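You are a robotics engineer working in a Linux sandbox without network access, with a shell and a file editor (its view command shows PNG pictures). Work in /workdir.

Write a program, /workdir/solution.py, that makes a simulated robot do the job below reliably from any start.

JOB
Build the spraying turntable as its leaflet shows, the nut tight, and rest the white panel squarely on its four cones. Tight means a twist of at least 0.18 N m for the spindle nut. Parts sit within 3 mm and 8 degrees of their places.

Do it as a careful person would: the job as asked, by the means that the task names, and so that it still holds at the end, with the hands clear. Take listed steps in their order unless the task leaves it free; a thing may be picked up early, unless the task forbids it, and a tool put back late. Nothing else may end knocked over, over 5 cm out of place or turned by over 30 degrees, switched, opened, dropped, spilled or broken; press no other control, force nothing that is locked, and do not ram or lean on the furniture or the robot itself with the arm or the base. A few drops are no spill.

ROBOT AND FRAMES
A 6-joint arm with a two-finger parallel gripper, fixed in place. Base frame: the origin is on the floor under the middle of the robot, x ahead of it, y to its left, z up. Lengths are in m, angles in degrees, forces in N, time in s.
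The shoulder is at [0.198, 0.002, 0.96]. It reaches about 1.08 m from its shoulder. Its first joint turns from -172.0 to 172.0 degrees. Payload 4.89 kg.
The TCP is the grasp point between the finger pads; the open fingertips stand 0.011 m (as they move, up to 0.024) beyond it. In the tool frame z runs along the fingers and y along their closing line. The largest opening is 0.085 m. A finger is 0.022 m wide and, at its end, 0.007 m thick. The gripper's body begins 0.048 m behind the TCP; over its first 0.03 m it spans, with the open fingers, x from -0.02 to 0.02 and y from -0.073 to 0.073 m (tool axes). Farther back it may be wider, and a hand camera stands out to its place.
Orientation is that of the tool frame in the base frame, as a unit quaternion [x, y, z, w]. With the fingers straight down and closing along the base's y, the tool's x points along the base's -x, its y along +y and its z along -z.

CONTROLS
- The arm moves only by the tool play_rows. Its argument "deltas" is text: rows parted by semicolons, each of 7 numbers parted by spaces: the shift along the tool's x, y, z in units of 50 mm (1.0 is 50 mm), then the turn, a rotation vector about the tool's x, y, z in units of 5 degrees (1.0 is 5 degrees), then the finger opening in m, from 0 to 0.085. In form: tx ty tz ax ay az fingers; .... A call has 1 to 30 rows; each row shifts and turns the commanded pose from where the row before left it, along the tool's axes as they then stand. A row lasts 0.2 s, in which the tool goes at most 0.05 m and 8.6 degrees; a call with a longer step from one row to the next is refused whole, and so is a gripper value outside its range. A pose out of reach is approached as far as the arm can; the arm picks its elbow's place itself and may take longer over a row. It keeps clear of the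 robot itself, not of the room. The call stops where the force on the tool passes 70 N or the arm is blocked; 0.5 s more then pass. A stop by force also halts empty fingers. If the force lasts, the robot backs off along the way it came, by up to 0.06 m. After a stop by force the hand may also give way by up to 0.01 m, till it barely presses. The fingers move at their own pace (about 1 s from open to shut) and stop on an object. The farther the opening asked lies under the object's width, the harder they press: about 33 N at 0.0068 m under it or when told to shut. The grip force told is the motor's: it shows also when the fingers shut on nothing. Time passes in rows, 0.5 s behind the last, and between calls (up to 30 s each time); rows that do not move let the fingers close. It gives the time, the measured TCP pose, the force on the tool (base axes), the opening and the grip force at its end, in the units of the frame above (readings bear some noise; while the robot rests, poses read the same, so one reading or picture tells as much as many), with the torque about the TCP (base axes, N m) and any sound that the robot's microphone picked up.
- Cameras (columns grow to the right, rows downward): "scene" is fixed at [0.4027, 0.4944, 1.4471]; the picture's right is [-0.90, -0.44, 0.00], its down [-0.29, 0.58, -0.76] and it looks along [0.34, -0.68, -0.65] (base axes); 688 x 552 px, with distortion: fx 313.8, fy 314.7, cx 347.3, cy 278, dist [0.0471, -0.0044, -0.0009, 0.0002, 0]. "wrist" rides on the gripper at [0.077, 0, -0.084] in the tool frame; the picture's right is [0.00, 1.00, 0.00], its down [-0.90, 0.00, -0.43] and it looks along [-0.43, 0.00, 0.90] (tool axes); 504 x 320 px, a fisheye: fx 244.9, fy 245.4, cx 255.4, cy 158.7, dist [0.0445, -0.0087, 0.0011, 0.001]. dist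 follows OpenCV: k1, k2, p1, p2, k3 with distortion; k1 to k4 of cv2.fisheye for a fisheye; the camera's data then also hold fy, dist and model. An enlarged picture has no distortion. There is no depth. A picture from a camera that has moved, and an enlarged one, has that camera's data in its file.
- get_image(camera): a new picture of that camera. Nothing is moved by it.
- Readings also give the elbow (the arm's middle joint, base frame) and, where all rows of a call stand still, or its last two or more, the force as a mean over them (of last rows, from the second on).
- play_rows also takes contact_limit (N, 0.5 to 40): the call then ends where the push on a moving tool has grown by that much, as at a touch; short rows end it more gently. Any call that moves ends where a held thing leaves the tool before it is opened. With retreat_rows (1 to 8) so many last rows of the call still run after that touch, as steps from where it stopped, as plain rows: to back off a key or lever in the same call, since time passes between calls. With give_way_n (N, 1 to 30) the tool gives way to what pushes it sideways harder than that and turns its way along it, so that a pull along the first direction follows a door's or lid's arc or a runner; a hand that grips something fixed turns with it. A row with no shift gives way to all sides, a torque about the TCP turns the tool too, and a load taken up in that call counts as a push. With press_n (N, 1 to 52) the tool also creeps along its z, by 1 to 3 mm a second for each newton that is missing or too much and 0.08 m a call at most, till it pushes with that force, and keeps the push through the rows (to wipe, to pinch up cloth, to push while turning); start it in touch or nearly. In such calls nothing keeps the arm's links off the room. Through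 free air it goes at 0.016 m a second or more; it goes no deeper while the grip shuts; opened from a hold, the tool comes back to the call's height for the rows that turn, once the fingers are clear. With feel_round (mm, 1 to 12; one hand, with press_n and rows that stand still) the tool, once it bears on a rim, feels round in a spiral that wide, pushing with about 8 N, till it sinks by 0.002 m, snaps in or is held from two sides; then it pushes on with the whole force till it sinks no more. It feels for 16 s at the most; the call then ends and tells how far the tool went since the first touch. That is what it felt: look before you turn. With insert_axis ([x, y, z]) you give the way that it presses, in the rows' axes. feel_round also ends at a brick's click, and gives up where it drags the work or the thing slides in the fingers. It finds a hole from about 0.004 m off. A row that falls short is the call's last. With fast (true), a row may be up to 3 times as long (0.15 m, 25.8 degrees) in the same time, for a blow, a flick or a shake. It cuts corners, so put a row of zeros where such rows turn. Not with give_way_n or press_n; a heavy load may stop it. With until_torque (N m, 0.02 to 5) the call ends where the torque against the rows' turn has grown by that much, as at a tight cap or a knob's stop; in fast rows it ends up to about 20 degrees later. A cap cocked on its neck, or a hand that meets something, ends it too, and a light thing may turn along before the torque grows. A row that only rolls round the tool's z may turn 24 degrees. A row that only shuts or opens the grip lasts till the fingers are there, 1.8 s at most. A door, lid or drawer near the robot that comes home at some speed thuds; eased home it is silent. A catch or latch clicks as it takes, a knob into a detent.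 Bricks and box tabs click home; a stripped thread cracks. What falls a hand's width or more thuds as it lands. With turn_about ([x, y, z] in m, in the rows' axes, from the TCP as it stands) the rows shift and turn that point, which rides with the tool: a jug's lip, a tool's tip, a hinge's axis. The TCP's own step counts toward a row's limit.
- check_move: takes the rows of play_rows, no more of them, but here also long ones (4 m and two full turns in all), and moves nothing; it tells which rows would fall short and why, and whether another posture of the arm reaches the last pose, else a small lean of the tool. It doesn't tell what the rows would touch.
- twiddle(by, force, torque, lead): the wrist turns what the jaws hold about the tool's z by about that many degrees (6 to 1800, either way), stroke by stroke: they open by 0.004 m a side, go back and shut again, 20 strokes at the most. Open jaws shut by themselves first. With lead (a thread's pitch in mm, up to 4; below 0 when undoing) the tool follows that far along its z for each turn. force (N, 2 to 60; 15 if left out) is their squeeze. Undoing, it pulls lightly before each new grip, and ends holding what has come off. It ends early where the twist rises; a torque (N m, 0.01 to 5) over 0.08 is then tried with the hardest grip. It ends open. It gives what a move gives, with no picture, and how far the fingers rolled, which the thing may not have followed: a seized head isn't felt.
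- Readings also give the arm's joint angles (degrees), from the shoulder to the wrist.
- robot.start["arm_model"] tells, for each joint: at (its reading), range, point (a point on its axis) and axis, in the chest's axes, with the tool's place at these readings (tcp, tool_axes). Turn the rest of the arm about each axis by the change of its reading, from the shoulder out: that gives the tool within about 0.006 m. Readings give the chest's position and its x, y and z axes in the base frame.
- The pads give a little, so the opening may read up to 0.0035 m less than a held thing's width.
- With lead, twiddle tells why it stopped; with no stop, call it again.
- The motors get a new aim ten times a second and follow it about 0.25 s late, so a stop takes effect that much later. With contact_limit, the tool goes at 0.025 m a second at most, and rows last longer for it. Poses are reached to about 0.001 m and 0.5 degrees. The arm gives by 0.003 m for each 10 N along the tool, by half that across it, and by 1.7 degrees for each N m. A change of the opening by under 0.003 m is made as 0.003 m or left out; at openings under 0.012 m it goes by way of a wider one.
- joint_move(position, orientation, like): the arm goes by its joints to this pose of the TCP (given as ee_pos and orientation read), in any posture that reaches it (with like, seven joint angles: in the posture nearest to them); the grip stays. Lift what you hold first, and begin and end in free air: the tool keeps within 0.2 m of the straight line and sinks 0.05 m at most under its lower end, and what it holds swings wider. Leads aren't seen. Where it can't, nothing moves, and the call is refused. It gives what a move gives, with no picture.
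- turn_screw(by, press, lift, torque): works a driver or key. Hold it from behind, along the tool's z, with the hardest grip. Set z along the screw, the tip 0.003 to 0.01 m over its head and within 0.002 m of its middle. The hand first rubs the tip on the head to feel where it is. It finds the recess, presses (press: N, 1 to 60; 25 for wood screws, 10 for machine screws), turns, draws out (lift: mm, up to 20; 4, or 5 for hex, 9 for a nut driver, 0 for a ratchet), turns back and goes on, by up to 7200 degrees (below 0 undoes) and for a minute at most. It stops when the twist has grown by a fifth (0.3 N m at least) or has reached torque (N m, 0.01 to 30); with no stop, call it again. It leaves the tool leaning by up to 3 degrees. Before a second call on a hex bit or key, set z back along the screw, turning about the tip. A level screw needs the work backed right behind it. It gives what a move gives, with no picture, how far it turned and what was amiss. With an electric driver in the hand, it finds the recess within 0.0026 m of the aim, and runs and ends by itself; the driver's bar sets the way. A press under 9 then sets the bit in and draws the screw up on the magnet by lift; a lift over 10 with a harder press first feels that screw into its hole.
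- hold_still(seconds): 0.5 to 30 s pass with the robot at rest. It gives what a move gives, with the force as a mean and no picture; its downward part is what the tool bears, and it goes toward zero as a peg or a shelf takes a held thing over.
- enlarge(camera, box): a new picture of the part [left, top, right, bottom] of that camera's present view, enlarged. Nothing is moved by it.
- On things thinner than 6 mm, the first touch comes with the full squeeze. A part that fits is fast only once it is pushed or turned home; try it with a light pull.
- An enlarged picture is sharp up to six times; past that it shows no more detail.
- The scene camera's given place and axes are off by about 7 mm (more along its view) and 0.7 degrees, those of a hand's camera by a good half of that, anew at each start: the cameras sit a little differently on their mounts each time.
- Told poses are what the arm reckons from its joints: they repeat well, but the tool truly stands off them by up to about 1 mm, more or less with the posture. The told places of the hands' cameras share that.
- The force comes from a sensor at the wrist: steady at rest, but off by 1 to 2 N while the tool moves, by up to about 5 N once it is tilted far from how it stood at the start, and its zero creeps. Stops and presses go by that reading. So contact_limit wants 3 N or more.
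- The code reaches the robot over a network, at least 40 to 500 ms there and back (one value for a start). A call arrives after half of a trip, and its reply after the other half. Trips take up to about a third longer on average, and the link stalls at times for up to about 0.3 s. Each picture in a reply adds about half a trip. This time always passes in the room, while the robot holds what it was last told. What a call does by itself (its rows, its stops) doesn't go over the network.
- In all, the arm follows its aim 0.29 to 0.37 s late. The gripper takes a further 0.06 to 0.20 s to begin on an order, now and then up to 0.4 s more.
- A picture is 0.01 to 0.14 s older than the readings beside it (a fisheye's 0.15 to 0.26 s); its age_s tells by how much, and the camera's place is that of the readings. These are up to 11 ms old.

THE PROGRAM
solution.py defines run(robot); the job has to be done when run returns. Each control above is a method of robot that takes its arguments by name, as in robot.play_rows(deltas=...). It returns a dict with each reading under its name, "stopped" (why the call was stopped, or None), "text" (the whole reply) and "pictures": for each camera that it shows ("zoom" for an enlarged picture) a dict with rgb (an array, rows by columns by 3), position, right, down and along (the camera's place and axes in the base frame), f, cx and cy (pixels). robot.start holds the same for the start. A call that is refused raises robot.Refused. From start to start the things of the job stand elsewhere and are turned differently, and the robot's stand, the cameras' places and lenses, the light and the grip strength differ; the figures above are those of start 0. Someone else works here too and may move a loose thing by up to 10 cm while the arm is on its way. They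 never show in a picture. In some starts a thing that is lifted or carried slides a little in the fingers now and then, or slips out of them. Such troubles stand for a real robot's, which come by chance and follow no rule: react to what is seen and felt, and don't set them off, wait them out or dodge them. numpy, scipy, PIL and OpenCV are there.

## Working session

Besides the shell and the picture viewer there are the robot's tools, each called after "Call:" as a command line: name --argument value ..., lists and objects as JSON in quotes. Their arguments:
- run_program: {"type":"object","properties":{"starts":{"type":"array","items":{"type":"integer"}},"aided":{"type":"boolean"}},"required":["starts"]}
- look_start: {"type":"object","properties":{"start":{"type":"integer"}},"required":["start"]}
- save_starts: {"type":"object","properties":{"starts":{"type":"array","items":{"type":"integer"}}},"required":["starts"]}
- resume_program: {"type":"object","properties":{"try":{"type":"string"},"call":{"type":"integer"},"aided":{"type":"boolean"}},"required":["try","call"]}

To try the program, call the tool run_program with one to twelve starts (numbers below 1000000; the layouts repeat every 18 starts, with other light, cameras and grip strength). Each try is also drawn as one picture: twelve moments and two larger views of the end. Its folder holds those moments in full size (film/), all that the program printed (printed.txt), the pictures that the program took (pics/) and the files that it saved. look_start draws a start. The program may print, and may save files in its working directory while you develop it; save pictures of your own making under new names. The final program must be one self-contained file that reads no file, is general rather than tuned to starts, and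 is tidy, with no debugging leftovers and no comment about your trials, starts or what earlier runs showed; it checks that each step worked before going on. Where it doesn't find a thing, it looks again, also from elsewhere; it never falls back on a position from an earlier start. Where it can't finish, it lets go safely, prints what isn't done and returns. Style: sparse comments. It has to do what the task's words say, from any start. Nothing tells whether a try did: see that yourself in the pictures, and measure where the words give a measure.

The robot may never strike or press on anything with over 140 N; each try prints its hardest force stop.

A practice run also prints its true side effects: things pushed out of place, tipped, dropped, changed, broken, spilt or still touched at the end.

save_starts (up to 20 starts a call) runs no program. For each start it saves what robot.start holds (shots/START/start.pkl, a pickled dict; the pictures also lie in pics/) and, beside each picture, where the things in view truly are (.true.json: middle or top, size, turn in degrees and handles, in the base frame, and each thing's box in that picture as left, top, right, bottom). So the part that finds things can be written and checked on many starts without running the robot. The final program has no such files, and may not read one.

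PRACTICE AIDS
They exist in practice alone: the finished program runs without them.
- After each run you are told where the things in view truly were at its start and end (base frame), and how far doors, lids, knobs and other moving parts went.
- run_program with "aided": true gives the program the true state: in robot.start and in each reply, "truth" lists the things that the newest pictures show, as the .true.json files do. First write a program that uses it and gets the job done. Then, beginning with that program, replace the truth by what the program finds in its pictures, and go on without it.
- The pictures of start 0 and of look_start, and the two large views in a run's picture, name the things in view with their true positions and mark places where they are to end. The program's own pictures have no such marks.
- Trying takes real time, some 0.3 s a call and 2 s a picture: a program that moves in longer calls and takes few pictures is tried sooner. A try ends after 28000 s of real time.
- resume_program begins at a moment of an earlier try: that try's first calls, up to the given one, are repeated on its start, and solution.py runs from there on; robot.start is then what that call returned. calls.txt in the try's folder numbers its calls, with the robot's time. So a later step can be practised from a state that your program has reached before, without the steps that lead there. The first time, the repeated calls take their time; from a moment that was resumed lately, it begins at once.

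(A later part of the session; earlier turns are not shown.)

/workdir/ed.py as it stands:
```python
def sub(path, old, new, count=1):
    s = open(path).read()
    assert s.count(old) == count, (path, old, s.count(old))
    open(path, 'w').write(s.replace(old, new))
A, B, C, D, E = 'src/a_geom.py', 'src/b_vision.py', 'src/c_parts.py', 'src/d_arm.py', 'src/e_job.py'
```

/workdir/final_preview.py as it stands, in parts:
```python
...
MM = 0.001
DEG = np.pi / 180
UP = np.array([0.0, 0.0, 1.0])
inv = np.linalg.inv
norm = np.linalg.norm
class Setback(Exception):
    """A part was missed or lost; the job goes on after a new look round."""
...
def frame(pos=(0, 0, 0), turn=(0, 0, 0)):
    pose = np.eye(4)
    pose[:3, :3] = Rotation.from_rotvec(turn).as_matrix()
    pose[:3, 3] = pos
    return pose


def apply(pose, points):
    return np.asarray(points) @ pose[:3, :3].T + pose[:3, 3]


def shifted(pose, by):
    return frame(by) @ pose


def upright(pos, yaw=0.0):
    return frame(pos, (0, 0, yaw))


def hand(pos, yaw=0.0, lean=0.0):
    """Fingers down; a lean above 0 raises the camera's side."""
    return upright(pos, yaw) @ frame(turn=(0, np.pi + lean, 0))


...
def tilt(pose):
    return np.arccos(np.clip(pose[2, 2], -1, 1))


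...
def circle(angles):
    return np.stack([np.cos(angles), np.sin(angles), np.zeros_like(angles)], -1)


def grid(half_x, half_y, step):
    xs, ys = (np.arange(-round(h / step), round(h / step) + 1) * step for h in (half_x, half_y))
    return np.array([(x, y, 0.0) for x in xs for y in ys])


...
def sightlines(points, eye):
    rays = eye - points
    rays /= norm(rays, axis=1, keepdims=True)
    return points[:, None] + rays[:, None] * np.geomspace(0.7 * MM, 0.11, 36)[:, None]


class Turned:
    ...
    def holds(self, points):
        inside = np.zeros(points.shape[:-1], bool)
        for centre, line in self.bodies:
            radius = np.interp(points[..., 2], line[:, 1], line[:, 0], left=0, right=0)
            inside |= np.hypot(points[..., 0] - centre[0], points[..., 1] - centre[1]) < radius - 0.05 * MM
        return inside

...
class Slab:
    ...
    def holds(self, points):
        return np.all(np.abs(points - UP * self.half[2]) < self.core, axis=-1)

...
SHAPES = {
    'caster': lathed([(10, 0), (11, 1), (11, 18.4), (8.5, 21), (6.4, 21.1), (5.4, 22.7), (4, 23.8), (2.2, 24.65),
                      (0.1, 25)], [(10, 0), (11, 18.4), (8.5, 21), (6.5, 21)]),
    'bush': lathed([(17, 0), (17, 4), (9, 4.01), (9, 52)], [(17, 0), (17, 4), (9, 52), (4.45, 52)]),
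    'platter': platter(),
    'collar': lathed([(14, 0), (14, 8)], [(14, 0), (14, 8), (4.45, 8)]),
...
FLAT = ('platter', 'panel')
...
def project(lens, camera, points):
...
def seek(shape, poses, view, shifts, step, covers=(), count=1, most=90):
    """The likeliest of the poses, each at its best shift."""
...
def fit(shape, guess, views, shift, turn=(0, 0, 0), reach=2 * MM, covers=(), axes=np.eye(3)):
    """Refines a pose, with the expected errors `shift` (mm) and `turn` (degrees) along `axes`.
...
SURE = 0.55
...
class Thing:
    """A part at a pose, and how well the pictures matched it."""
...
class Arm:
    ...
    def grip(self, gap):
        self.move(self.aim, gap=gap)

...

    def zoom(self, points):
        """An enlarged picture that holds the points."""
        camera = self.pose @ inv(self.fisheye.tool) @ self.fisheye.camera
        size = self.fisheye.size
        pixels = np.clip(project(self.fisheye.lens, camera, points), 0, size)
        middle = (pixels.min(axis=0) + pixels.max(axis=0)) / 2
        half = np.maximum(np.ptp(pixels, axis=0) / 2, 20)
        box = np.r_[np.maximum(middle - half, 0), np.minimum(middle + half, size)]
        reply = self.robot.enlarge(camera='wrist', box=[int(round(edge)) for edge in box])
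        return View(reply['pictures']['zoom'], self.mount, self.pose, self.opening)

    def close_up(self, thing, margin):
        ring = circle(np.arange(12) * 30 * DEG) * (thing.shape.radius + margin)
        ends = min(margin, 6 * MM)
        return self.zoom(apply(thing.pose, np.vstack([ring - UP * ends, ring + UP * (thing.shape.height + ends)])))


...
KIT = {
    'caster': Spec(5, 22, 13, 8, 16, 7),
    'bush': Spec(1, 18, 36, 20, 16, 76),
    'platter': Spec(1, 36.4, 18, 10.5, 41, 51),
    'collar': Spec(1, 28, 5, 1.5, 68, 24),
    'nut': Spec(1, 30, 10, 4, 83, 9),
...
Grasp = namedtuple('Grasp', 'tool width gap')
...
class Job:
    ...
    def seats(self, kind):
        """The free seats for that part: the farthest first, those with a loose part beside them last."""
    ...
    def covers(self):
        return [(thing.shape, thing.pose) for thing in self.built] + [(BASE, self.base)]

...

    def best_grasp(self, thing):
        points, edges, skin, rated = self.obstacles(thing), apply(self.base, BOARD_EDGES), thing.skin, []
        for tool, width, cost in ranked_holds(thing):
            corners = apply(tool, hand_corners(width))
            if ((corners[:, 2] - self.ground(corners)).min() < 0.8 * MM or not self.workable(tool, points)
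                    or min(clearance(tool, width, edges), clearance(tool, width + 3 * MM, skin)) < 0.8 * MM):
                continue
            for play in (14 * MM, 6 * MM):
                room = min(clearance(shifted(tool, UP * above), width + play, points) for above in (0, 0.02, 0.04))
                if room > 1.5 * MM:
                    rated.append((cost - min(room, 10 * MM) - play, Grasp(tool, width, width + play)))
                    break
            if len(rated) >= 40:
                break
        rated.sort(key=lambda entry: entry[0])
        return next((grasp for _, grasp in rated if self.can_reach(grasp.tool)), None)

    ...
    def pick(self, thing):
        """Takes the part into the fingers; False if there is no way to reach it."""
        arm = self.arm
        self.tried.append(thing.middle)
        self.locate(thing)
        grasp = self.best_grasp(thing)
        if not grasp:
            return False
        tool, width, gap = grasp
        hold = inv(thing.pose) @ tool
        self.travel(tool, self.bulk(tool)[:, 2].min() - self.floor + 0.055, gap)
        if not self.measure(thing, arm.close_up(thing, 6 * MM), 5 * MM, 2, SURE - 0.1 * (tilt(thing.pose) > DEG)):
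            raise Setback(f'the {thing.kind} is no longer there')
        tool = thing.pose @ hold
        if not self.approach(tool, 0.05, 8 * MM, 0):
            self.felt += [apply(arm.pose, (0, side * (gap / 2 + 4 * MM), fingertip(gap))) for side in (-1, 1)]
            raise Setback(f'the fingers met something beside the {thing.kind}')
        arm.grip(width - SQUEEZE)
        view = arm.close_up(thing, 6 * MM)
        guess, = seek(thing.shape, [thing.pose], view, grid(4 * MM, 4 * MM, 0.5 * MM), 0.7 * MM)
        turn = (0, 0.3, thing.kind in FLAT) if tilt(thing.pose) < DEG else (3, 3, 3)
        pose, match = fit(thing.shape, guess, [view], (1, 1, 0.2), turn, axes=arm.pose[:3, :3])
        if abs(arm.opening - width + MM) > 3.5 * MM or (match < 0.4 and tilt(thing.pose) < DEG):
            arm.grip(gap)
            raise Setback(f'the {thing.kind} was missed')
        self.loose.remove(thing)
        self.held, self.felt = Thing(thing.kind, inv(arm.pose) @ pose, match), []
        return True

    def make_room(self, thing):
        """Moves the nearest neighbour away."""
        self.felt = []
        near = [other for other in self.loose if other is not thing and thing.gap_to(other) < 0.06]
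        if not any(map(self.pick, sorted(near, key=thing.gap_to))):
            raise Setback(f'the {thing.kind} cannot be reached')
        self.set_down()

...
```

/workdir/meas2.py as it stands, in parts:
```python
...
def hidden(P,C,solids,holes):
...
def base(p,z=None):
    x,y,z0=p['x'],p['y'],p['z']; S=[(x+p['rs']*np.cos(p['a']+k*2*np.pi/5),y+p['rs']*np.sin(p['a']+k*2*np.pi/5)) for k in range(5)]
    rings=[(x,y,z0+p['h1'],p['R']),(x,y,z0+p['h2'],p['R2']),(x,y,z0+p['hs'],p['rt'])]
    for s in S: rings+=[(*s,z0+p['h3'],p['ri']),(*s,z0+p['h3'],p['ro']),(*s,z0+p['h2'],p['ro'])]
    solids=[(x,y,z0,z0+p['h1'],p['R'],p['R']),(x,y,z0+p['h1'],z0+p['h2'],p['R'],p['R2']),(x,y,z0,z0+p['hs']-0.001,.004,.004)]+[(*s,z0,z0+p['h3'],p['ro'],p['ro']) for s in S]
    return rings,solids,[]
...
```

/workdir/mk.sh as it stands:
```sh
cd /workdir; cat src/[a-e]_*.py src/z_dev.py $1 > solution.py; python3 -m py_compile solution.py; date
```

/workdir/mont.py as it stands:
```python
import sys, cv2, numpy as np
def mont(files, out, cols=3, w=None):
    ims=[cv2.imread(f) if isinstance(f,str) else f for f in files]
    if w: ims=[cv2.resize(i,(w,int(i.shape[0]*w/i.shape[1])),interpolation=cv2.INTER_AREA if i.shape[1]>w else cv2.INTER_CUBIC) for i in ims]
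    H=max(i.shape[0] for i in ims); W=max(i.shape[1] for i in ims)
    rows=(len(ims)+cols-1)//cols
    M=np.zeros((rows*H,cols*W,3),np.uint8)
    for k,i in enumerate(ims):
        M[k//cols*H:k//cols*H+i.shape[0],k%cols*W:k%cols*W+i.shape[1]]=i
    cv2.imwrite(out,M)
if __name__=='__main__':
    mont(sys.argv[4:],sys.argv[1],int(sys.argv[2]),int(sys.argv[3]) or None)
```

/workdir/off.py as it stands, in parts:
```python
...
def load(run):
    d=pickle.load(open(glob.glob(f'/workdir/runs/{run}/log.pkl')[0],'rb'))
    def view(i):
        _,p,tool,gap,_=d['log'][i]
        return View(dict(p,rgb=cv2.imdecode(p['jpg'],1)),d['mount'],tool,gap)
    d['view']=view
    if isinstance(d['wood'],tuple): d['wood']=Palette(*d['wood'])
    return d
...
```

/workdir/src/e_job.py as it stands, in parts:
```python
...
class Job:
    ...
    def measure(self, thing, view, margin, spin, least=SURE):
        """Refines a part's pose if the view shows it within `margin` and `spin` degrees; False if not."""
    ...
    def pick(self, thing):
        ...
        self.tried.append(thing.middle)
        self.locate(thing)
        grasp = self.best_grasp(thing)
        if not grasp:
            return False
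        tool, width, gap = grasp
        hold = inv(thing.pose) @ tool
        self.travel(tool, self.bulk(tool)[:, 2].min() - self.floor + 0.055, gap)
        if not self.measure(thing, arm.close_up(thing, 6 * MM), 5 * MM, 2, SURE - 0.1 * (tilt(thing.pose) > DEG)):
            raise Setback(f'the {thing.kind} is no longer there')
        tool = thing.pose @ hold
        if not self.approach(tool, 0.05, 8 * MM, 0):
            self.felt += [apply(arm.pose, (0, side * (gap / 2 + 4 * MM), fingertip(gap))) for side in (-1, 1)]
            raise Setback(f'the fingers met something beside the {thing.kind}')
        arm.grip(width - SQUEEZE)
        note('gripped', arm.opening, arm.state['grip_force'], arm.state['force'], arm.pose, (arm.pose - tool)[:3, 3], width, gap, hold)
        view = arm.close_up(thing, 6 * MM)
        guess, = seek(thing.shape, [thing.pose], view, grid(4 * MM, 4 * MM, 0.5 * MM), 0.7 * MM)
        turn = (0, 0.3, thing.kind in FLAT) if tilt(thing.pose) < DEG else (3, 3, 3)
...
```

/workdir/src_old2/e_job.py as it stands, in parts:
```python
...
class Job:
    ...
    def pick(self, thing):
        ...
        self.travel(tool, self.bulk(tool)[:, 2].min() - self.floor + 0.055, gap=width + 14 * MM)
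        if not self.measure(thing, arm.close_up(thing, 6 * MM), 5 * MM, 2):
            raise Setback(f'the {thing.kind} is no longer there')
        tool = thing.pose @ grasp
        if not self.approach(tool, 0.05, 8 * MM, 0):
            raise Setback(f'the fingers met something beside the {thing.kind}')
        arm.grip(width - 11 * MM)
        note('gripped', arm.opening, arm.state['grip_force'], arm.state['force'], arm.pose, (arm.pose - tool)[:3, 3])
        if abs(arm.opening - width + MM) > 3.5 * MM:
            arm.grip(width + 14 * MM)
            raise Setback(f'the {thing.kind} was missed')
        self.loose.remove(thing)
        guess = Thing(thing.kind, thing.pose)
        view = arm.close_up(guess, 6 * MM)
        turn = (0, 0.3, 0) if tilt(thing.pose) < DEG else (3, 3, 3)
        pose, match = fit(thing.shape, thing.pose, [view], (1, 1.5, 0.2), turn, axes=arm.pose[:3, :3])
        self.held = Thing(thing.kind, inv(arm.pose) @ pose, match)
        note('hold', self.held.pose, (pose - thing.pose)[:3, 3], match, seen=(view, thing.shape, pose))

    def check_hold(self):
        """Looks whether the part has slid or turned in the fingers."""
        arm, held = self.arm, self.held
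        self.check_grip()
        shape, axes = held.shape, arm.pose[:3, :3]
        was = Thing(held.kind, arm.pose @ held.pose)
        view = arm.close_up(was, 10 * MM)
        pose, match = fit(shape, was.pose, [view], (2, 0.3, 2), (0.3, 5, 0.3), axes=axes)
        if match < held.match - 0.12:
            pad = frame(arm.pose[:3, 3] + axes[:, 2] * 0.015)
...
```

Call:
run_program --starts '[14,7,11,13,15,9]'

```text
start 14: the program ran to its end; ended at 3181 s after 1357 calls; force stops 0; side effects: none; picture: runs/025_start14/film.png
truly, at the start (base frame, m): ball caster middle [0.529, -0.47, 0.761], turned 62.0 degrees; ball caster middle [0.656, -0.502, 0.761], turned 33.0 degrees; ball caster middle [0.5, -0.321, 0.761], turned -148.0 degrees; ball caster middle [0.481, -0.173, 0.761], turned -61.0 degrees; ball caster middle [0.446, -0.351, 0.761], turned 121.0 degrees; nylon bush middle [0.653, 0.037, 0.775], turned -82.0 degrees; platter middle [0.663, 0.192, 0.761], turned 165.0 degrees; retaining collar middle [0.468, -0.121, 0.753], turned 37.0 degrees; painting cone middle [0.578, -0.289, 0.774], turned 28.0 degrees; painting cone middle [0.46, -0.237, 0.774], turned 154.0 degrees; painting cone middle [0.592, -0.338, 0.774], turned -19.0 degrees; painting cone middle [0.53, -0.411, 0.774], turned 84.0 degrees; primed panel middle [0.672, -0.336, 0.756], turned 71.0 degrees; spindle nut middle [0.517, 0.194, 0.756], turned 3.0 degrees; turntable base middle [0.612, -0.147, 0.795], turned -90.0 degrees; turntable parts board middle [0.602, -0.147, 0.744], turned -90.0 degrees
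truly, at the end (base frame, m): platter middle [0.612, -0.146, 0.802], turned 96.0 degrees; retaining collar middle [0.612, -0.147, 0.821], turned 37.0 degrees; painting cone middle [0.638, -0.204, 0.824], turned -56.0 degrees; painting cone middle [0.626, -0.085, 0.824], turned -171.0 degrees; painting cone middle [0.599, -0.207, 0.824], turned 16.0 degrees; painting cone middle [0.586, -0.088, 0.824], turned 59.0 degrees; primed panel middle [0.592, -0.26, 0.775], turned 1.0 degrees; spindle nut middle [0.612, -0.147, 0.832], turned -21.0 degrees; turntable base middle [0.612, -0.147, 0.795], turned -90.0 degrees; turntable parts board middle [0.602, -0.147, 0.744], turned -90.0 degrees; turntable leaflet middle [0.878, -0.144, 0.873], turned -90.0 degrees
Looking again: the caster slipped out.
Looking again: the platter slipped out.
Looking again: the panel slipped out.
Looking again: the panel cannot be reached.
Looking again: the panel cannot be reached.
Looking again: the panel cannot be reached.
Looking again: the panel cannot be reached.
Looking again: the panel cannot be reached.
Looking again: the panel cannot be reached.
Looking again: the panel cannot be reached.
Looking again: the panel cannot be reached.
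Looking again: the panel cannot be reached.
Looking again: the panel cannot be reached.
Looking again: the panel cannot be reached.
Looking again: the panel cannot be reached.
Looking again: the panel cannot be reached.
Looking again: the panel cannot be reached.
Looking again: the panel cannot be reached.
Stopped: the panel failed again and again.
Not done: 1 x panel.
cpu 1352 built 13

start 7: the program ran to its end; ended at 1379 s after 709 calls; force stops 0; side effects: none; picture: runs/025_start7/film.png
truly, at the start (base frame, m): ball caster middle [0.558, -0.35, 0.761], turned 41.0 degrees; ball caster middle [0.636, -0.268, 0.761], turned -138.0 degrees; ball caster middle [0.549, -0.455, 0.761], turned -148.0 degrees; ball caster middle [0.647, -0.507, 0.761], turned 152.0 degrees; ball caster middle [0.62, -0.436, 0.761], turned -157.0 degrees; nylon bush middle [0.705, -0.018, 0.775], turned -135.0 degrees; platter middle [0.773, 0.182, 0.761], turned -83.0 degrees; retaining collar middle [0.6, -0.127, 0.753], turned 177.0 degrees; painting cone middle [0.759, -0.494, 0.774], turned 124.0 degrees; painting cone middle [0.6, -0.505, 0.774], turned -70.0 degrees; painting cone middle [0.585, -0.241, 0.774], turned 41.0 degrees; painting cone middle [0.652, -0.345, 0.774], turned 98.0 degrees; primed panel middle [0.807, -0.377, 0.756], turned -87.0 degrees; spindle nut middle [0.55, 0.178, 0.756], turned 50.0 degrees
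truly, at the end (base frame, m): platter middle [0.712, -0.146, 0.802], turned -89.0 degrees; retaining collar middle [0.712, -0.147, 0.821], turned -173.0 degrees; painting cone middle [0.693, -0.206, 0.824], turned 155.0 degrees; painting cone middle [0.69, -0.086, 0.824], turned -99.0 degrees; painting cone middle [0.731, -0.086, 0.824], turned 72.0 degrees; primed panel middle [0.713, -0.147, 0.856], turned 91.0 degrees; turntable base middle [0.712, -0.147, 0.795], turned -90.0 degrees; turntable parts board middle [0.702, -0.147, 0.744], turned -90.0 degrees; turntable leaflet middle [0.985, -0.153, 0.873], turned -91.0 degrees
Looking again: the caster is no longer there.
Looking again: the platter slipped out.
Looking again: the panel slipped out.
The turntable is built.
cpu 185 built 14

start 11: the program ran to its end; ended at 2023 s after 1129 calls; force stops 0; side effects: none; picture: runs/025_start11/film.png
truly, at the start (base frame, m): ball caster middle [0.5, -0.26, 0.761], turned -113.0 degrees; ball caster middle [0.515, -0.085, 0.761], turned -123.0 degrees; ball caster middle [0.677, -0.4, 0.761], turned 28.0 degrees; ball caster middle [0.62, -0.302, 0.761], turned -73.0 degrees; ball caster middle [0.56, -0.421, 0.761], turned 155.0 degrees; nylon bush middle [0.537, 0.033, 0.775], turned -90.0 degrees; platter middle [0.754, 0.23, 0.761], turned -4.0 degrees; retaining collar middle [0.512, 0.087, 0.753], turned 163.0 degrees; painting cone middle [0.526, -0.208, 0.774], turned -69.0 degrees; painting cone middle [0.732, -0.432, 0.774], turned 179.0 degrees; painting cone middle [0.493, -0.139, 0.774], turned 177.0 degrees; painting cone middle [0.657, -0.355, 0.774], turned -25.0 degrees; primed panel middle [0.765, -0.297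, 0.756], turned -109.0 degrees; spindle nut middle [0.537, -0.019, 0.756], turned 71.0 degrees; turntable base middle [0.662, -0.097, 0.795], turned -90.0 degrees; turntable parts board middle [0.652, -0.097, 0.744], turned -90.0 degrees
truly, at the end (base frame, m): platter middle [0.662, -0.096, 0.802], turned -83.0 degrees; retaining collar middle [0.663, -0.097, 0.821], turned 164.0 degrees; painting cone middle [0.675, -0.034, 0.824], turned -31.0 degrees; painting cone middle [0.635, -0.039, 0.824], turned 156.0 degrees; painting cone middle [0.689, -0.153, 0.824], turned 153.0 degrees; painting cone middle [0.649, -0.158, 0.824], turned 13.0 degrees; primed panel middle [0.785, -0.129, 0.756], turned 97.0 degrees; spindle nut middle [0.662, -0.097, 0.832], turned 43.0 degrees; turntable leaflet middle [0.933, -0.106, 0.873], turned -89.0 degrees; turntable base middle [0.662, -0.097, 0.795], turned -90.0 degrees; turntable parts board middle [0.652, -0.097, 0.744], turned -90.0 degrees; tester case leaflet middle [1.146, -0.317, 0.873], turned -90.0 degrees
Looking again: the platter slipped out.
Looking again: the panel slipped out.
Looking again: the panel cannot be reached.
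Looking again: the panel cannot be reached.
Looking again: the panel cannot be reached.
Looking again: the panel cannot be reached.
Looking again: the panel cannot be reached.
Looking again: the panel cannot be reached.
Looking again: the panel cannot be reached.
Looking again: the panel cannot be reached.
Looking again: the panel cannot be reached.
Looking again: the panel cannot be reached.
Looking again: the panel cannot be reached.
Looking again: the panel cannot be reached.
Looking again: the panel cannot be reached.
Looking again: the panel cannot be reached.
Looking again: the panel cannot be reached.
Stopped: the panel failed again and again.
Not done: 1 x panel.
cpu 789 built 13

start 13: the program ran to its end; ended at 1530 s after 1128 calls; force stops 0; side effects: none; picture: runs/025_start13/film.png
truly, at the start (base frame, m): ball caster middle [0.549, -0.412, 0.761], turned 127.0 degrees; ball caster middle [0.641, -0.596, 0.761], turned 177.0 degrees; ball caster middle [0.483, -0.281, 0.761], turned 48.0 degrees; ball caster middle [0.477, -0.487, 0.761], turned -64.0 degrees; ball caster middle [0.506, -0.605, 0.761], turned -128.0 degrees; nylon bush middle [0.455, -0.136, 0.775], turned -121.0 degrees; platter middle [0.627, 0.043, 0.761], turned -108.0 degrees; retaining collar middle [0.675, -0.116, 0.753], turned -45.0 degrees; painting cone middle [0.531, -0.499, 0.774], turned -18.0 degrees; painting cone middle [0.699, -0.362, 0.774], turned -89.0 degrees; painting cone middle [0.66, -0.362, 0.774], turned -125.0 degrees; painting cone middle [0.611, -0.44, 0.774], turned -21.0 degrees; primed panel middle [0.707, -0.477, 0.756], turned -87.0 degrees; spindle nut middle [0.449, 0.064, 0.756], turned 6.0 degrees; turntable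 base middle [0.612, -0.247, 0.795], turned -90.0 degrees; turntable parts board middle [0.602, -0.247, 0.744], turned -90.0 degrees
truly, at the end (base frame, m): nylon bush middle [0.612, -0.247, 0.791], turned -120.0 degrees; platter middle [0.612, -0.247, 0.802], turned -90.0 degrees; retaining collar middle [0.689, -0.151, 0.753], turned 101.0 degrees; painting cone middle [0.531, -0.499, 0.774], turned -18.0 degrees; painting cone middle [0.699, -0.362, 0.774], turned -89.0 degrees; painting cone middle [0.66, -0.362, 0.774], turned -125.0 degrees; painting cone middle [0.611, -0.44, 0.774], turned -21.0 degrees; primed panel middle [0.707, -0.477, 0.756], turned -87.0 degrees; spindle nut middle [0.449, 0.064, 0.756], turned 6.0 degrees; turntable base middle [0.612, -0.247, 0.795], turned -90.0 degrees; turntable parts board middle [0.602, -0.247, 0.744], turned -90.0 degrees; turntable leaflet middle [0.885, -0.262, 0.873], turned -90.0 degrees; colour wheel leaflet middle [1.096, -0.027, 0.873], turned -90.0 degrees
Looking again: the platter slipped out.
Looking again: the collar slipped out.
Looking again: the collar was missed.
Looking again: the collar was missed.
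Looking again: the collar was missed.
Looking again: the collar was missed.
Looking again: the collar was missed.
Looking again: the collar was missed.
Looking again: the collar was missed.
Looking again: the collar was missed.
Looking again: the collar was missed.
Looking again: the collar was missed.
Looking again: the collar was missed.
Looking again: the collar was missed.
Looking again: the collar was missed.
Looking again: the collar was missed.
Looking again: the collar was missed.
Stopped: the collar failed again and again.
Not done: 1 x collar, 1 x nut, 4 x cone, 1 x panel, tightening the nut.
cpu 403 built 7

start 15: the program ran to its end; ended at 1294 s after 788 calls; force stops 0; side effects: none; picture: runs/025_start15/film.png
truly, at the start (base frame, m): ball caster middle [0.691, -0.437, 0.761], turned 33.0 degrees; ball caster middle [0.633, -0.32, 0.761], turned 71.0 degrees; ball caster middle [0.816, -0.317, 0.761], turned 46.0 degrees; ball caster middle [0.596, -0.275, 0.761], turned 0.0 degrees; ball caster middle [0.688, -0.555, 0.761], turned 79.0 degrees; nylon bush middle [0.841, -0.049, 0.775], turned 29.0 degrees; platter middle [0.751, 0.135, 0.761], turned -96.0 degrees; retaining collar middle [0.598, -0.063, 0.753], turned 57.0 degrees; painting cone middle [0.59, -0.445, 0.774], turned -69.0 degrees; painting cone middle [0.757, -0.481, 0.774], turned -145.0 degrees; painting cone middle [0.823, -0.545, 0.774], turned -102.0 degrees; painting cone middle [0.611, -0.494, 0.774], turned 122.0 degrees; primed panel middle [0.857, -0.427, 0.756], turned -87.0 degrees; spindle nut middle [0.736, -0.077, 0.756], turned 116.0 degrees
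truly, at the end (base frame, m): platter middle [0.762, -0.197, 0.802], turned -96.0 degrees; retaining collar middle [0.763, -0.197, 0.821], turned 66.0 degrees; painting cone middle [0.776, -0.258, 0.824], turned -96.0 degrees; painting cone middle [0.736, -0.254, 0.824], turned -93.0 degrees; painting cone middle [0.749, -0.135, 0.824], turned 87.0 degrees; primed panel middle [0.762, -0.196, 0.856], turned 84.0 degrees; turntable base middle [0.762, -0.197, 0.795], turned -90.0 degrees; turntable parts board middle [0.752, -0.197, 0.744], turned -90.0 degrees; turntable leaflet middle [1.03, -0.227, 0.873], turned -90.0 degrees
Looking again: the caster slipped out.
Looking again: the platter slipped out.
Looking again: the panel slipped out.
The turntable is built.
cpu 268 built 14

start 9: the program ran to its end; ended at 2067 s after 958 calls; force stops 0; side effects: none; picture: runs/025_start9/film.png
truly, at the start (base frame, m): ball caster middle [0.541, -0.027, 0.761], turned -67.0 degrees; ball caster middle [0.628, -0.341, 0.761], turned 72.0 degrees; ball caster middle [0.496, -0.464, 0.761], turned 8.0 degrees; ball caster middle [0.588, -0.4, 0.761], turned -147.0 degrees; ball caster middle [0.558, -0.331, 0.761], turned -96.0 degrees; nylon bush middle [0.444, -0.201, 0.775], turned -72.0 degrees; platter middle [0.651, 0.156, 0.761], turned -98.0 degrees; retaining collar middle [0.6, -0.003, 0.753], turned -138.0 degrees; painting cone middle [0.486, -0.113, 0.774], turned 168.0 degrees; painting cone middle [0.709, -0.334, 0.774], turned 90.0 degrees; painting cone middle [0.453, -0.251, 0.774], turned 73.0 degrees; painting cone middle [0.477, -0.366, 0.774], turned 28.0 degrees; primed panel middle [0.713, -0.443, 0.756], turned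 111.0 degrees; spindle nut middle [0.43, 0.005, 0.751], turned 106.0 degrees
truly, at the end (base frame, m): platter middle [0.612, -0.147, 0.802], turned -89.0 degrees; painting cone middle [0.592, -0.207, 0.824], turned 60.0 degrees; painting cone middle [0.632, -0.087, 0.824], turned 103.0 degrees; painting cone middle [0.592, -0.087, 0.824], turned -1.0 degrees; primed panel middle [0.613, -0.147, 0.856], turned -90.0 degrees; turntable base middle [0.612, -0.147, 0.795], turned -90.0 degrees; turntable parts board middle [0.602, -0.147, 0.744], turned -90.0 degrees; turntable leaflet middle [0.883, -0.154, 0.873], turned -90.0 degrees
Looking again: the caster is no longer there.
Looking again: the caster slipped out.
Looking again: the platter slipped out.
Looking again: the panel slipped out.
Looking again: the panel slipped out.
The turntable is built.
cpu 405 built 14
```

```bash
cd /workdir && awk "/sits platter/{p=1} p" runs/025_start13/notes.txt | grep -v " check \|^    \(cone\|bush\|panel\|nut\)" | cut -c1-190 | tail -n +1 | head -48
```

```text
 781.9 sits platter (0.04 0.16 0.76) 0.7616 0.7953 #62 v129
 802.0 survey 
    collar [673.7 -114.7 749.2 | 0.0 0.0 0.0] 0.84 
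 814.2 examine 
 814.2 examine #64 v146
 823.7 measure collar [673.5 -115.3 749.4 | 0.0 0.0 0.0] 0.8758 (-0.16 -0.55 0.13) #65 v147
 826.9 measure collar [673.7 -115.5 749.3 | 0.0 0.0 0.0] 0.9642 (0.19 -0.21 -0.03) #66 v148
 835.7 gripped 0.0267 25.2 [-1.1, 0.6, -0.2] [673.6 -115.3 774.3 | 46.8 -173.7 0.7] (-0.09 0.20 -0.14) 0.028 0.042 [0.0 0.0 25.1 | -46.6 173.9 0.0] 
 835.7 hold [-0.1 0.5 25.0 | -46.8 173.8 -0.7] (-0.23 0.43 -0.05) 0.883 #67 v149
 837.3 STOPPED ['stopped in row 4: the held thing left the tool; the commanded pose is now the measured one'] 0.0176 
 838.9 LOST [] [673.4 -115.6 892.5 | 46.8 -173.7 0.5] 
 838.9 SETBACK the collar slipped out 
 856.6 survey 
    collar [695.1 -157.2 749.1 | 0.0 0.0 0.0] 0.63 
 866.9 measure collar [695.6 -157.9 749.2 | 0.0 0.0 0.0] 0.8774 (0.48 -0.72 0.12) #68 v165
 870.7 measure collar [695.6 -157.9 749.2 | 0.0 0.0 0.0] 0.9333 (-0.04 -0.00 -0.06) #69 v166
 879.5 gripped 0.028 28.8 [-0.4, 0.6, 0.3] [695.4 -158.0 773.9 | -69.0 165.9 0.2] (-0.18 -0.12 -0.40) 0.028 0.042 [0.0 0.0 25.1 | -68.9 166.3 0.0] 
 879.5 hold [-0.0 0.7 24.7 | 69.0 -165.9 -0.2] (-0.55 0.50 -0.01) 0.3148 #70 v167
 880.9 SETBACK the collar was missed 
 900.1 survey 
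    collar [694.5 -156.7 749.2 | 0.0 0.0 0.0] 0.65 
 911.1 measure collar [694.9 -157.1 749.3 | 0.0 0.0 0.0] 0.8758 (0.42 -0.46 0.12) #71 v183
 915.0 measure collar [694.8 -157.5 749.3 | 0.0 0.0 0.0] 0.9209 (-0.03 -0.40 0.03) #72 v184
 924.0 gripped 0.028 28.7 [-0.7, 0.7, 0.7] [693.9 -157.8 774.4 | -68.9 166.3 0.5] (-0.93 -0.27 -0.01) 0.028 0.042 [0.0 0.0 25.1 | -68.9 166.3 0.0] 
 924.0 hold [-1.1 0.6 25.1 | 68.9 -166.3 -0.5] (-0.65 1.06 -0.00) 0.3076 #73 v185
 925.4 SETBACK the collar was missed 
 944.7 survey 
    collar [693.3 -155.8 749.1 | 0.0 0.0 0.0] 0.63 
 955.1 measure collar [693.7 -156.6 749.3 | 0.0 0.0 0.0] 0.8706 (0.42 -0.74 0.13) #74 v201
 958.9 measure collar [694.0 -156.5 749.3 | 0.0 0.0 0.0] 0.9177 (0.28 0.04 -0.01) #75 v202
 968.1 gripped 0.028 30.1 [-0.6, 0.9, -0.2] [694.1 -156.9 774.1 | -68.3 166.2 -0.5] (0.07 -0.36 -0.29) 0.028 0.042 [0.0 0.0 25.1 | -68.9 166.3 0.0] 
 968.1 hold [0.0 1.0 24.8 | 68.3 -166.2 0.5] (-0.42 0.22 0.00) 0.3131 #76 v203
 969.5 SETBACK the collar was missed 
 988.6 survey 
    collar [693.4 -155.7 749.2 | 0.0 0.0 0.0] 0.63 
 999.3 measure collar [693.6 -156.4 749.3 | 0.0 0.0 0.0] 0.8883 (0.16 -0.70 0.08) #77 v219
1003.9 measure collar [693.8 -156.6 749.3 | 0.0 0.0 0.0] 0.9151 (0.26 -0.18 -0.03) #78 v220
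1012.7 gripped 0.028 27.7 [-1.0, 0.6, -0.4] [694.1 -157.2 774.6 | -69.3 166.0 0.5] (0.27 -0.58 0.22) 0.028 0.042 [0.0 0.0 25.1 | -68.9 166.3 0.0] 
1012.7 hold [-0.2 0.7 25.3 | 69.2 -166.0 -0.5] (-0.09 0.19 -0.00) 0.3271 #79 v221
1014.0 SETBACK the collar was missed 
1033.0 survey 
    collar [693.3 -155.7 749.0 | 0.0 0.0 0.0] 0.63 
1043.9 measure collar [693.6 -156.4 749.1 | 0.0 0.0 0.0] 0.8818 (0.27 -0.67 0.09) #80 v237
1048.7 measure collar [693.7 -156.2 749.1 | 0.0 0.0 0.0] 0.9147 (0.06 0.11 0.01) #81 v238
1057.6 gripped 0.028 30.7 [-0.9, 0.5, -0.3] [693.9 -156.7 774.8 | 69.0 -165.8 -0.2] (0.25 -0.45 0.56) 0.028 0.042 [0.0 0.0 25.1 | -68.9 166.3 0.0] 
1057.6 hold [-0.2 0.6 25.7 | -69.0 165.8 0.2] (-0.28 0.06 -0.01) 0.3307 #82 v239
1059.1 SETBACK the collar was missed 
1078.5 survey 
```

```bash
cd /workdir && python3 mont.py v.png 4 330 runs/025_start13/m069.jpg runs/025_start13/m070.jpg $(ls runs/025_start14/m*.jpg | tail -1) $(ls runs/025_start11/m*.jpg | tail -1); for s in 14 11; do awk "/DROP panel/{p=1} p" runs/025_start$s/notes.txt | grep -v " check \|^    \(cone\|bush\|collar\|nut\)" | cut -c1-150 | grep -B6 -A3 -m1 CROWDED; done
```

```text
1794.1 examine 
    panel [591.0 -254.7 770.9 | 49.9 0.5 1.1] 0.85 #92 v228
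1794.1 examine #93 v229
1830.4 examine 
    panel [591.0 -254.8 771.2 | 50.0 0.6 1.0] 0.84 #94 v230
1830.4 examine #95 v231
1830.4 CROWDED 
    panel [591.0 -254.8 771.2 | 50.0 0.6 1.0] 0.85 
1830.4 SETBACK the panel cannot be reached 
1873.1 survey 
    panel [786.6 -126.3 748.7 | 0.0 0.0 96.0] 0.70 
1106.2 platter 0.09025 (-0.19 0.30 0.45) 0.7237 #98 v166
1121.2 examine 
    panel [785.2 -127.0 749.1 | 0.0 0.0 96.8] 0.82 
    panel [786.3 -118.6 727.5 | 18.6 -21.7 95.3] 0.27 #99 v167
1121.2 examine #100 v168
1121.2 CROWDED 
    panel [785.2 -127.0 749.1 | 0.0 0.0 96.8] 0.70 
1121.2 SETBACK the panel cannot be reached 
1167.5 survey 
```

View /workdir/v.png

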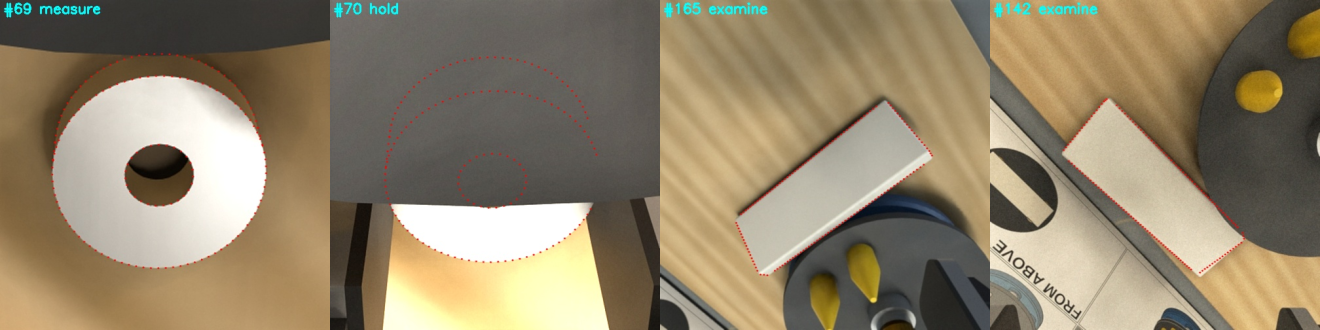

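```bash
cd /workdir && cat t5.py | head -50
```

```text
import pickle,json,glob,time,sys
import numpy as np
for f in sorted(glob.glob('/workdir/src/[a-e]_*.py')): exec(open(f).read())
note=lambda *a,**k:None
NAMES={'ball caster':'caster','nylon bush':'bush','platter':'platter','retaining collar':'collar','spindle nut':'nut','painting cone':'cone','primed panel':'panel'}
class R:
    def check_move(s,deltas):
        assert deltas.count(';')<30
        return {'text':'every row is in reach'}
ims=[]
for st in map(int,sys.argv[1:]):
    r=R(); r.start=pickle.load(open(f'shots/{st}/start.pkl','rb'))
    job=Job(r); seen={}
    for f in glob.glob(f'shots/{st}/**/*.true.json',recursive=True):
        for t in json.load(open(f))['things']: seen[t['name']+str(t['centre'])]=t
    for t in seen.values():
        if t['name']=='turntable base': job.base=upright([*t['centre'][:2],0.749])
        elif t['name'] in NAMES:
            k=NAMES[t['name']]
            P=tipped(t['centre'],np.pi,t['tilt']*DEG) if t['tilt']>3 else upright(t['centre'],t['yaw']*DEG*(k in FLAT))
            job.loose.append(Thing(k,P@frame(-UP*SHAPES[k].height/2)))
    if job.base is None:
        v=View(r.start['pictures']['scene'],np.eye(4),np.eye(4),0); v.lens['dist']=None
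        G=grid(0.12,0.14,0.005)+(0.69,-0.15,0.765); D=grid(0.08,0.08,0.01); D=D[norm(D,axis=1)<0.08]
        t=v.sample(v.tones,v.pixel(G[:,None]+D)); job.base=upright([*G[(t[...,2]-t[...,0]).mean(1).argmax()][:2],0.749])
    job.base[0,3]=0.612+0.05*round((job.base[0,3]-0.612)/0.05)
    job.arm.aim=hand([0.6,-0.2,0.95]); job.arm.state=dict(job.arm.state,**{'joint angles':[-30]})
    t0=time.time(); out=[]
    for kind in KIT:
        for th in sorted([t for t in job.loose if t.kind==kind],key=lambda t:apart(t.pose,job.base)):
            job.arm.gap=0.04
            g=job.best_grasp(th)
            if not g: out.append('NONE '+kind)
            else:
                tool=g.tool; wall=apply(inv(job.base),job.arm.wrist_joints(tool))[:,1].min()
                if np.pi-tilt(tool)>0.02 or wall<-0.46 or g.gap-g.width<0.01: out.append('%s yaw %.0f tilt %.0f wall %.3f play %.0f'%(kind,heading(tool)/DEG,180-tilt(tool)/DEG,wall,(g.gap-g.width)*1000))
            job.loose.remove(th)
    print(st,job.base[:2,3].round(3),len(seen),'%.1fs'%(time.time()-t0),out)
    v=View(r.start['pictures']['scene'],np.eye(4),np.eye(4),0); p=r.start['pictures']['scene']
    L=np.linspace((-0.25,WALL,-0.009),(0.4,WALL,-0.009),30); W=apply(job.base,L); loc=apply(inv(v.told),W)
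    px=cv2.projectPoints(loc,np.zeros(3),np.zeros(3),np.array([[p['f'],0,p['cx']],[0,p['fy'],p['cy']],[0,0,1]]),np.array(p['dist'],float))[0][:,0]
    im=cv2.convertScaleAbs(v.rgb[:,:,::-1],alpha=130/v.rgb.mean()); c=px.mean(0).astype(int)
    im=cv2.resize(im,None,fx=2,fy=2)
    for u in px: cv2.circle(im,tuple((u*2).astype(int)),1,(0,0,255),-1)
    im=cv2.copyMakeBorder(im,200,200,200,200,0)
    ims.append(im[c[1]*2+100:c[1]*2+300,c[0]*2+60:c[0]*2+340])
from mont import mont
mont(ims,'/tmp/a.png',5)
```

```bash
cd /workdir && cat > e8.py <<'EOF'
from ed import *
sub(E, """    def best_grasp(self, thing):
""", """    def hidden(self, thing, tool):
        \"\"\"The share of the part that the turntable hides from the hand camera.\"\"\"
        skin = thing.skin
        lines = sightlines(skin[::len(skin) // 20], self.arm.camera_at(tool)[:3, 3])
        return np.any([shape.holds(apply(inv(pose), lines)) for shape, pose in self.covers()], axis=(0, 2)).mean()

    def best_grasp(self, thing):
""")
sub(E, """                    rated.append((cost - min(room, 10 * MM) - play, Grasp(tool, width, width + play)))
""", """                    cost += 0.03 * self.hidden(thing, tool) - min(room, 10 * MM) - play
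                    rated.append((cost, Grasp(tool, width, width + play)))
""")
sub(D, """    def zoom(self, points):
        \"\"\"An enlarged picture that holds the points.\"\"\"
        camera = self.pose @ inv(self.fisheye.tool) @ self.fisheye.camera
        size = self.fisheye.size
        pixels = np.clip(project(self.fisheye.lens, camera, points), 0, size)
""", """    def camera_at(self, tool):
        return tool @ inv(self.fisheye.tool) @ self.fisheye.camera

    def zoom(self, points):
        \"\"\"An enlarged picture that holds the points.\"\"\"
        size = self.fisheye.size
        pixels = np.clip(project(self.fisheye.lens, self.camera_at(self.pose), points), 0, size)
""")
s = open(E).read()
a = s.index("        view = arm.close_up(thing, 6 * MM)\n        guess, = seek(thing.shape, [thing.pose]")
b = s.index("    def make_room(self, thing):")
s = s[:a] + '''        if abs(arm.opening - width + MM) > 3.5 * MM:
            arm.grip(gap)
            raise Setback(f'the {thing.kind} was missed')
        self.loose.remove(thing)
        self.held, self.felt = self.as_gripped(thing), []
        return True

    def as_gripped(self, thing):
        """The part in the tool frame, measured while it still rests on what it was found on."""
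        shape, tool, level = thing.shape, self.arm.pose, tilt(thing.pose) < DEG
        view = self.arm.close_up(thing, 6 * MM)
        guess, = seek(shape, [thing.pose], view, grid(4 * MM, 4 * MM, 0.5 * MM), 0.7 * MM)
        turn = (0, 0.3, thing.kind in FLAT) if level else (3, 3, 3)
        pose, match = fit(shape, guess, [view], (1, 1, 0.2), turn, axes=tool[:3, :3])
        note('hold', inv(tool) @ pose, (pose - thing.pose)[:3, 3], match, seen=(view, shape, pose))
        if match < 0.4 and level:  # hidden for now; it has to show clearly before it goes in
            pose, match = thing.pose, SURE + 0.1
        return Thing(thing.kind, inv(tool) @ pose, match)

''' + s[b:]
open(E, 'w').write(s)
EOF
python3 e8.py && python3 fin.py final_preview.py && cat > t38.py <<'EOF'
import pickle,glob,time,sys
import numpy as np
for f in sorted(glob.glob('/workdir/src/[a-e]_*.py')): exec(open(f).read())
note=lambda *a,**k:None
class R:
    def check_move(s,deltas): return {'text':'every row is in reach'}
r=R(); r.start=pickle.load(open('shots/0/start.pkl','rb'))
rng=np.random.default_rng(int(sys.argv[2]))
def scene(kind):
    job=Job(r); job.base=upright((rng.choice([.612,.662,.712,.762]),rng.choice([-.247,-.197,-.147,-.097,-.047]),0.749))
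    job.arm.aim=hand([0.6,-0.2,0.95]); job.arm.state=dict(job.arm.state,**{'joint angles':[-30]}); job.arm.gap=0.04
    for k in KIT:
        n=KIT[k].count if k!=kind else rng.integers(KIT[k].count)
        for _ in range(n): job.built.append(Thing(k,job.seats(k)[0]))
        if k==kind: break
    return job
CASES=[('caster',0),('caster',90),('caster',142),('bush',0),('bush',99),('collar',0),('nut',0),('nut',180),('cone',0),('cone',90),('panel',0)]
if __name__=='__main__':
  zone=sys.argv[1]
  for kind,t in CASES:
    bad=[];n=0;hid=0;t0=time.time()
    while n<20:
        job=scene(kind)
        if zone=='rim': p=circle(rng.uniform(0,7))*rng.uniform(0.09,0.14)
        elif zone=='back': p=np.array([rng.uniform(0.11,0.17),rng.uniform(-.4,.4),0])
        else: p=np.array([rng.uniform(-.17,0.15),rng.uniform(-.41,.41),0])
        P=upright(apply(job.base,p),rng.uniform(0,7))@frame(turn=(0,t*DEG,0))@frame(-UP*SHAPES[kind].height/2)
        P=shifted(P,UP*(job.floor-apply(P,SHAPES[kind].skin)[:,2].min()))
        th=Thing(kind,P); loc=apply(inv(job.base),th.skin)
        if norm(loc[:,:2],axis=1).min()<0.086 or (loc[:,0]-0.4*loc[:,2]).max()>0.172: continue
        n+=1; job.loose=[th]; g=job.best_grasp(th)
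        if not g: bad.append('(%.0f %.0f r%.0f bx%.2f)'%(p[0]*1000,p[1]*1000,norm(p)*1000,job.base[0,3]))
        else: hid+=job.hidden(th,g.tool)>0.4
    print(zone,kind,t,'none',len(bad),'hidden',hid,'%.0fs'%(time.time()-t0),*bad[:5],flush=True)
EOF
(OMP_NUM_THREADS=1 timeout 570 python3 t38.py rim 0 > /tmp/rim.txt 2>&1 &  OMP_NUM_THREADS=1 timeout 570 python3 t38.py all 1 > /tmp/all.txt 2>&1; wait); cat /tmp/rim.txt /tmp/all.txt
```

```text
unused def run
1530 lines
rim caster 0 none 0 hidden 0 5s
rim caster 90 none 0 hidden 0 8s
rim caster 142 none 0 hidden 0 6s
rim bush 0 none 0 hidden 0 3s
rim bush 99 none 0 hidden 0 5s
rim collar 0 none 0 hidden 7 40s
rim nut 0 none 0 hidden 2 65s
rim nut 180 none 0 hidden 3 10s
rim cone 0 none 0 hidden 0 60s
rim cone 90 none 2 hidden 0 18s (99 -34 r105 bx0.61) (-30 96 r101 bx0.76)
rim panel 0 none 5 hidden 0 33s (-12 -116 r117 bx0.61) (89 -108 r140 bx0.71) (38 126 r132 bx0.76) (46 -109 r118 bx0.76) (47 109 r119 bx0.71)
all caster 0 none 0 hidden 0 4s
all caster 90 none 0 hidden 0 3s
all caster 142 none 0 hidden 0 3s
all bush 0 none 0 hidden 0 3s
all bush 99 none 0 hidden 0 3s
all collar 0 none 0 hidden 0 7s
all nut 0 none 0 hidden 1 13s
all nut 180 none 2 hidden 1 6s (136 -341 r367 bx0.76) (93 -216 r235 bx0.76)
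all cone 0 none 0 hidden 0 4s
all cone 90 none 0 hidden 0 6s
all panel 0 none 0 hidden 0 4s
```

```bash
cd /workdir && cat > e9.py <<'EOF'
from ed import *
sub(E, """        if not self.measure(thing, arm.close_up(thing, 6 * MM), 5 * MM, 2, SURE - 0.1 * (tilt(thing.pose) > DEG)):
            raise Setback(f'the {thing.kind} is no longer there')
""", """        least = SURE - 0.1 * (tilt(thing.pose) > DEG)
        if (not self.measure(thing, arm.close_up(thing, 6 * MM), 5 * MM, 2, least)
                and self.hidden(thing, arm.pose) < 0.3):
            raise Setback(f'the {thing.kind} is no longer there')
""")
EOF
python3 e9.py && cat > t39.py <<'EOF'
import sys; sys.argv=['', 'rim', sys.argv[1]]
src=open('t38.py').read().split("if __name__")[0]
if sys.argv[2]=='1':
    src=src.replace("exec(open(f).read())","exec(open(f).read().replace('range(-60, 61, 20)','range(-75, 76, 25)'))")
sys.argv[2]='5'
exec(src)
bad=[];n=0
cases=[]
while n<50:
    job=scene('panel'); p=circle(rng.uniform(0,7))*rng.uniform(0.11,0.15)
    P=upright(apply(job.base,p),rng.uniform(0,7)); th=Thing('panel',P); loc=apply(inv(job.base),th.skin)
    if norm(loc[:,:2],axis=1).min()<0.086 or (loc[:,0]-0.4*loc[:,2]).max()>0.172: continue
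    n+=1; job.loose=[th]; g=job.best_grasp(th)
    if not g: bad.append('(%.0f %.0f r%.0f bx%.2f)'%(p[0]*1000,p[1]*1000,norm(p)*1000,job.base[0,3]))
print(len(bad),*bad)
EOF
(OMP_NUM_THREADS=1 python3 t39.py 0 > /tmp/a.txt 2>&1 &  OMP_NUM_THREADS=1 python3 t39.py 1 > /tmp/b.txt 2>&1; wait); cat /tmp/a.txt /tmp/b.txt
```

```text
11 (-47 119 r128 bx0.76) (-43 111 r119 bx0.76) (53 105 r117 bx0.61) (119 79 r142 bx0.66) (88 -102 r134 bx0.66) (-26 121 r124 bx0.66) (53 113 r124 bx0.76) (26 -126 r129 bx0.66) (118 28 r121 bx0.71) (-49 -112 r122 bx0.76) (-85 -97 r129 bx0.71)
3 (53 105 r117 bx0.61) (119 79 r142 bx0.66) (118 28 r121 bx0.71)
```

```bash
cd /workdir && sed -i 's/range(-60, 61, 20)/range(-75, 76, 25)/' src/e_job.py && sh mk.sh x_drop.py
```

```text
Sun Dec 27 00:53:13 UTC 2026
```

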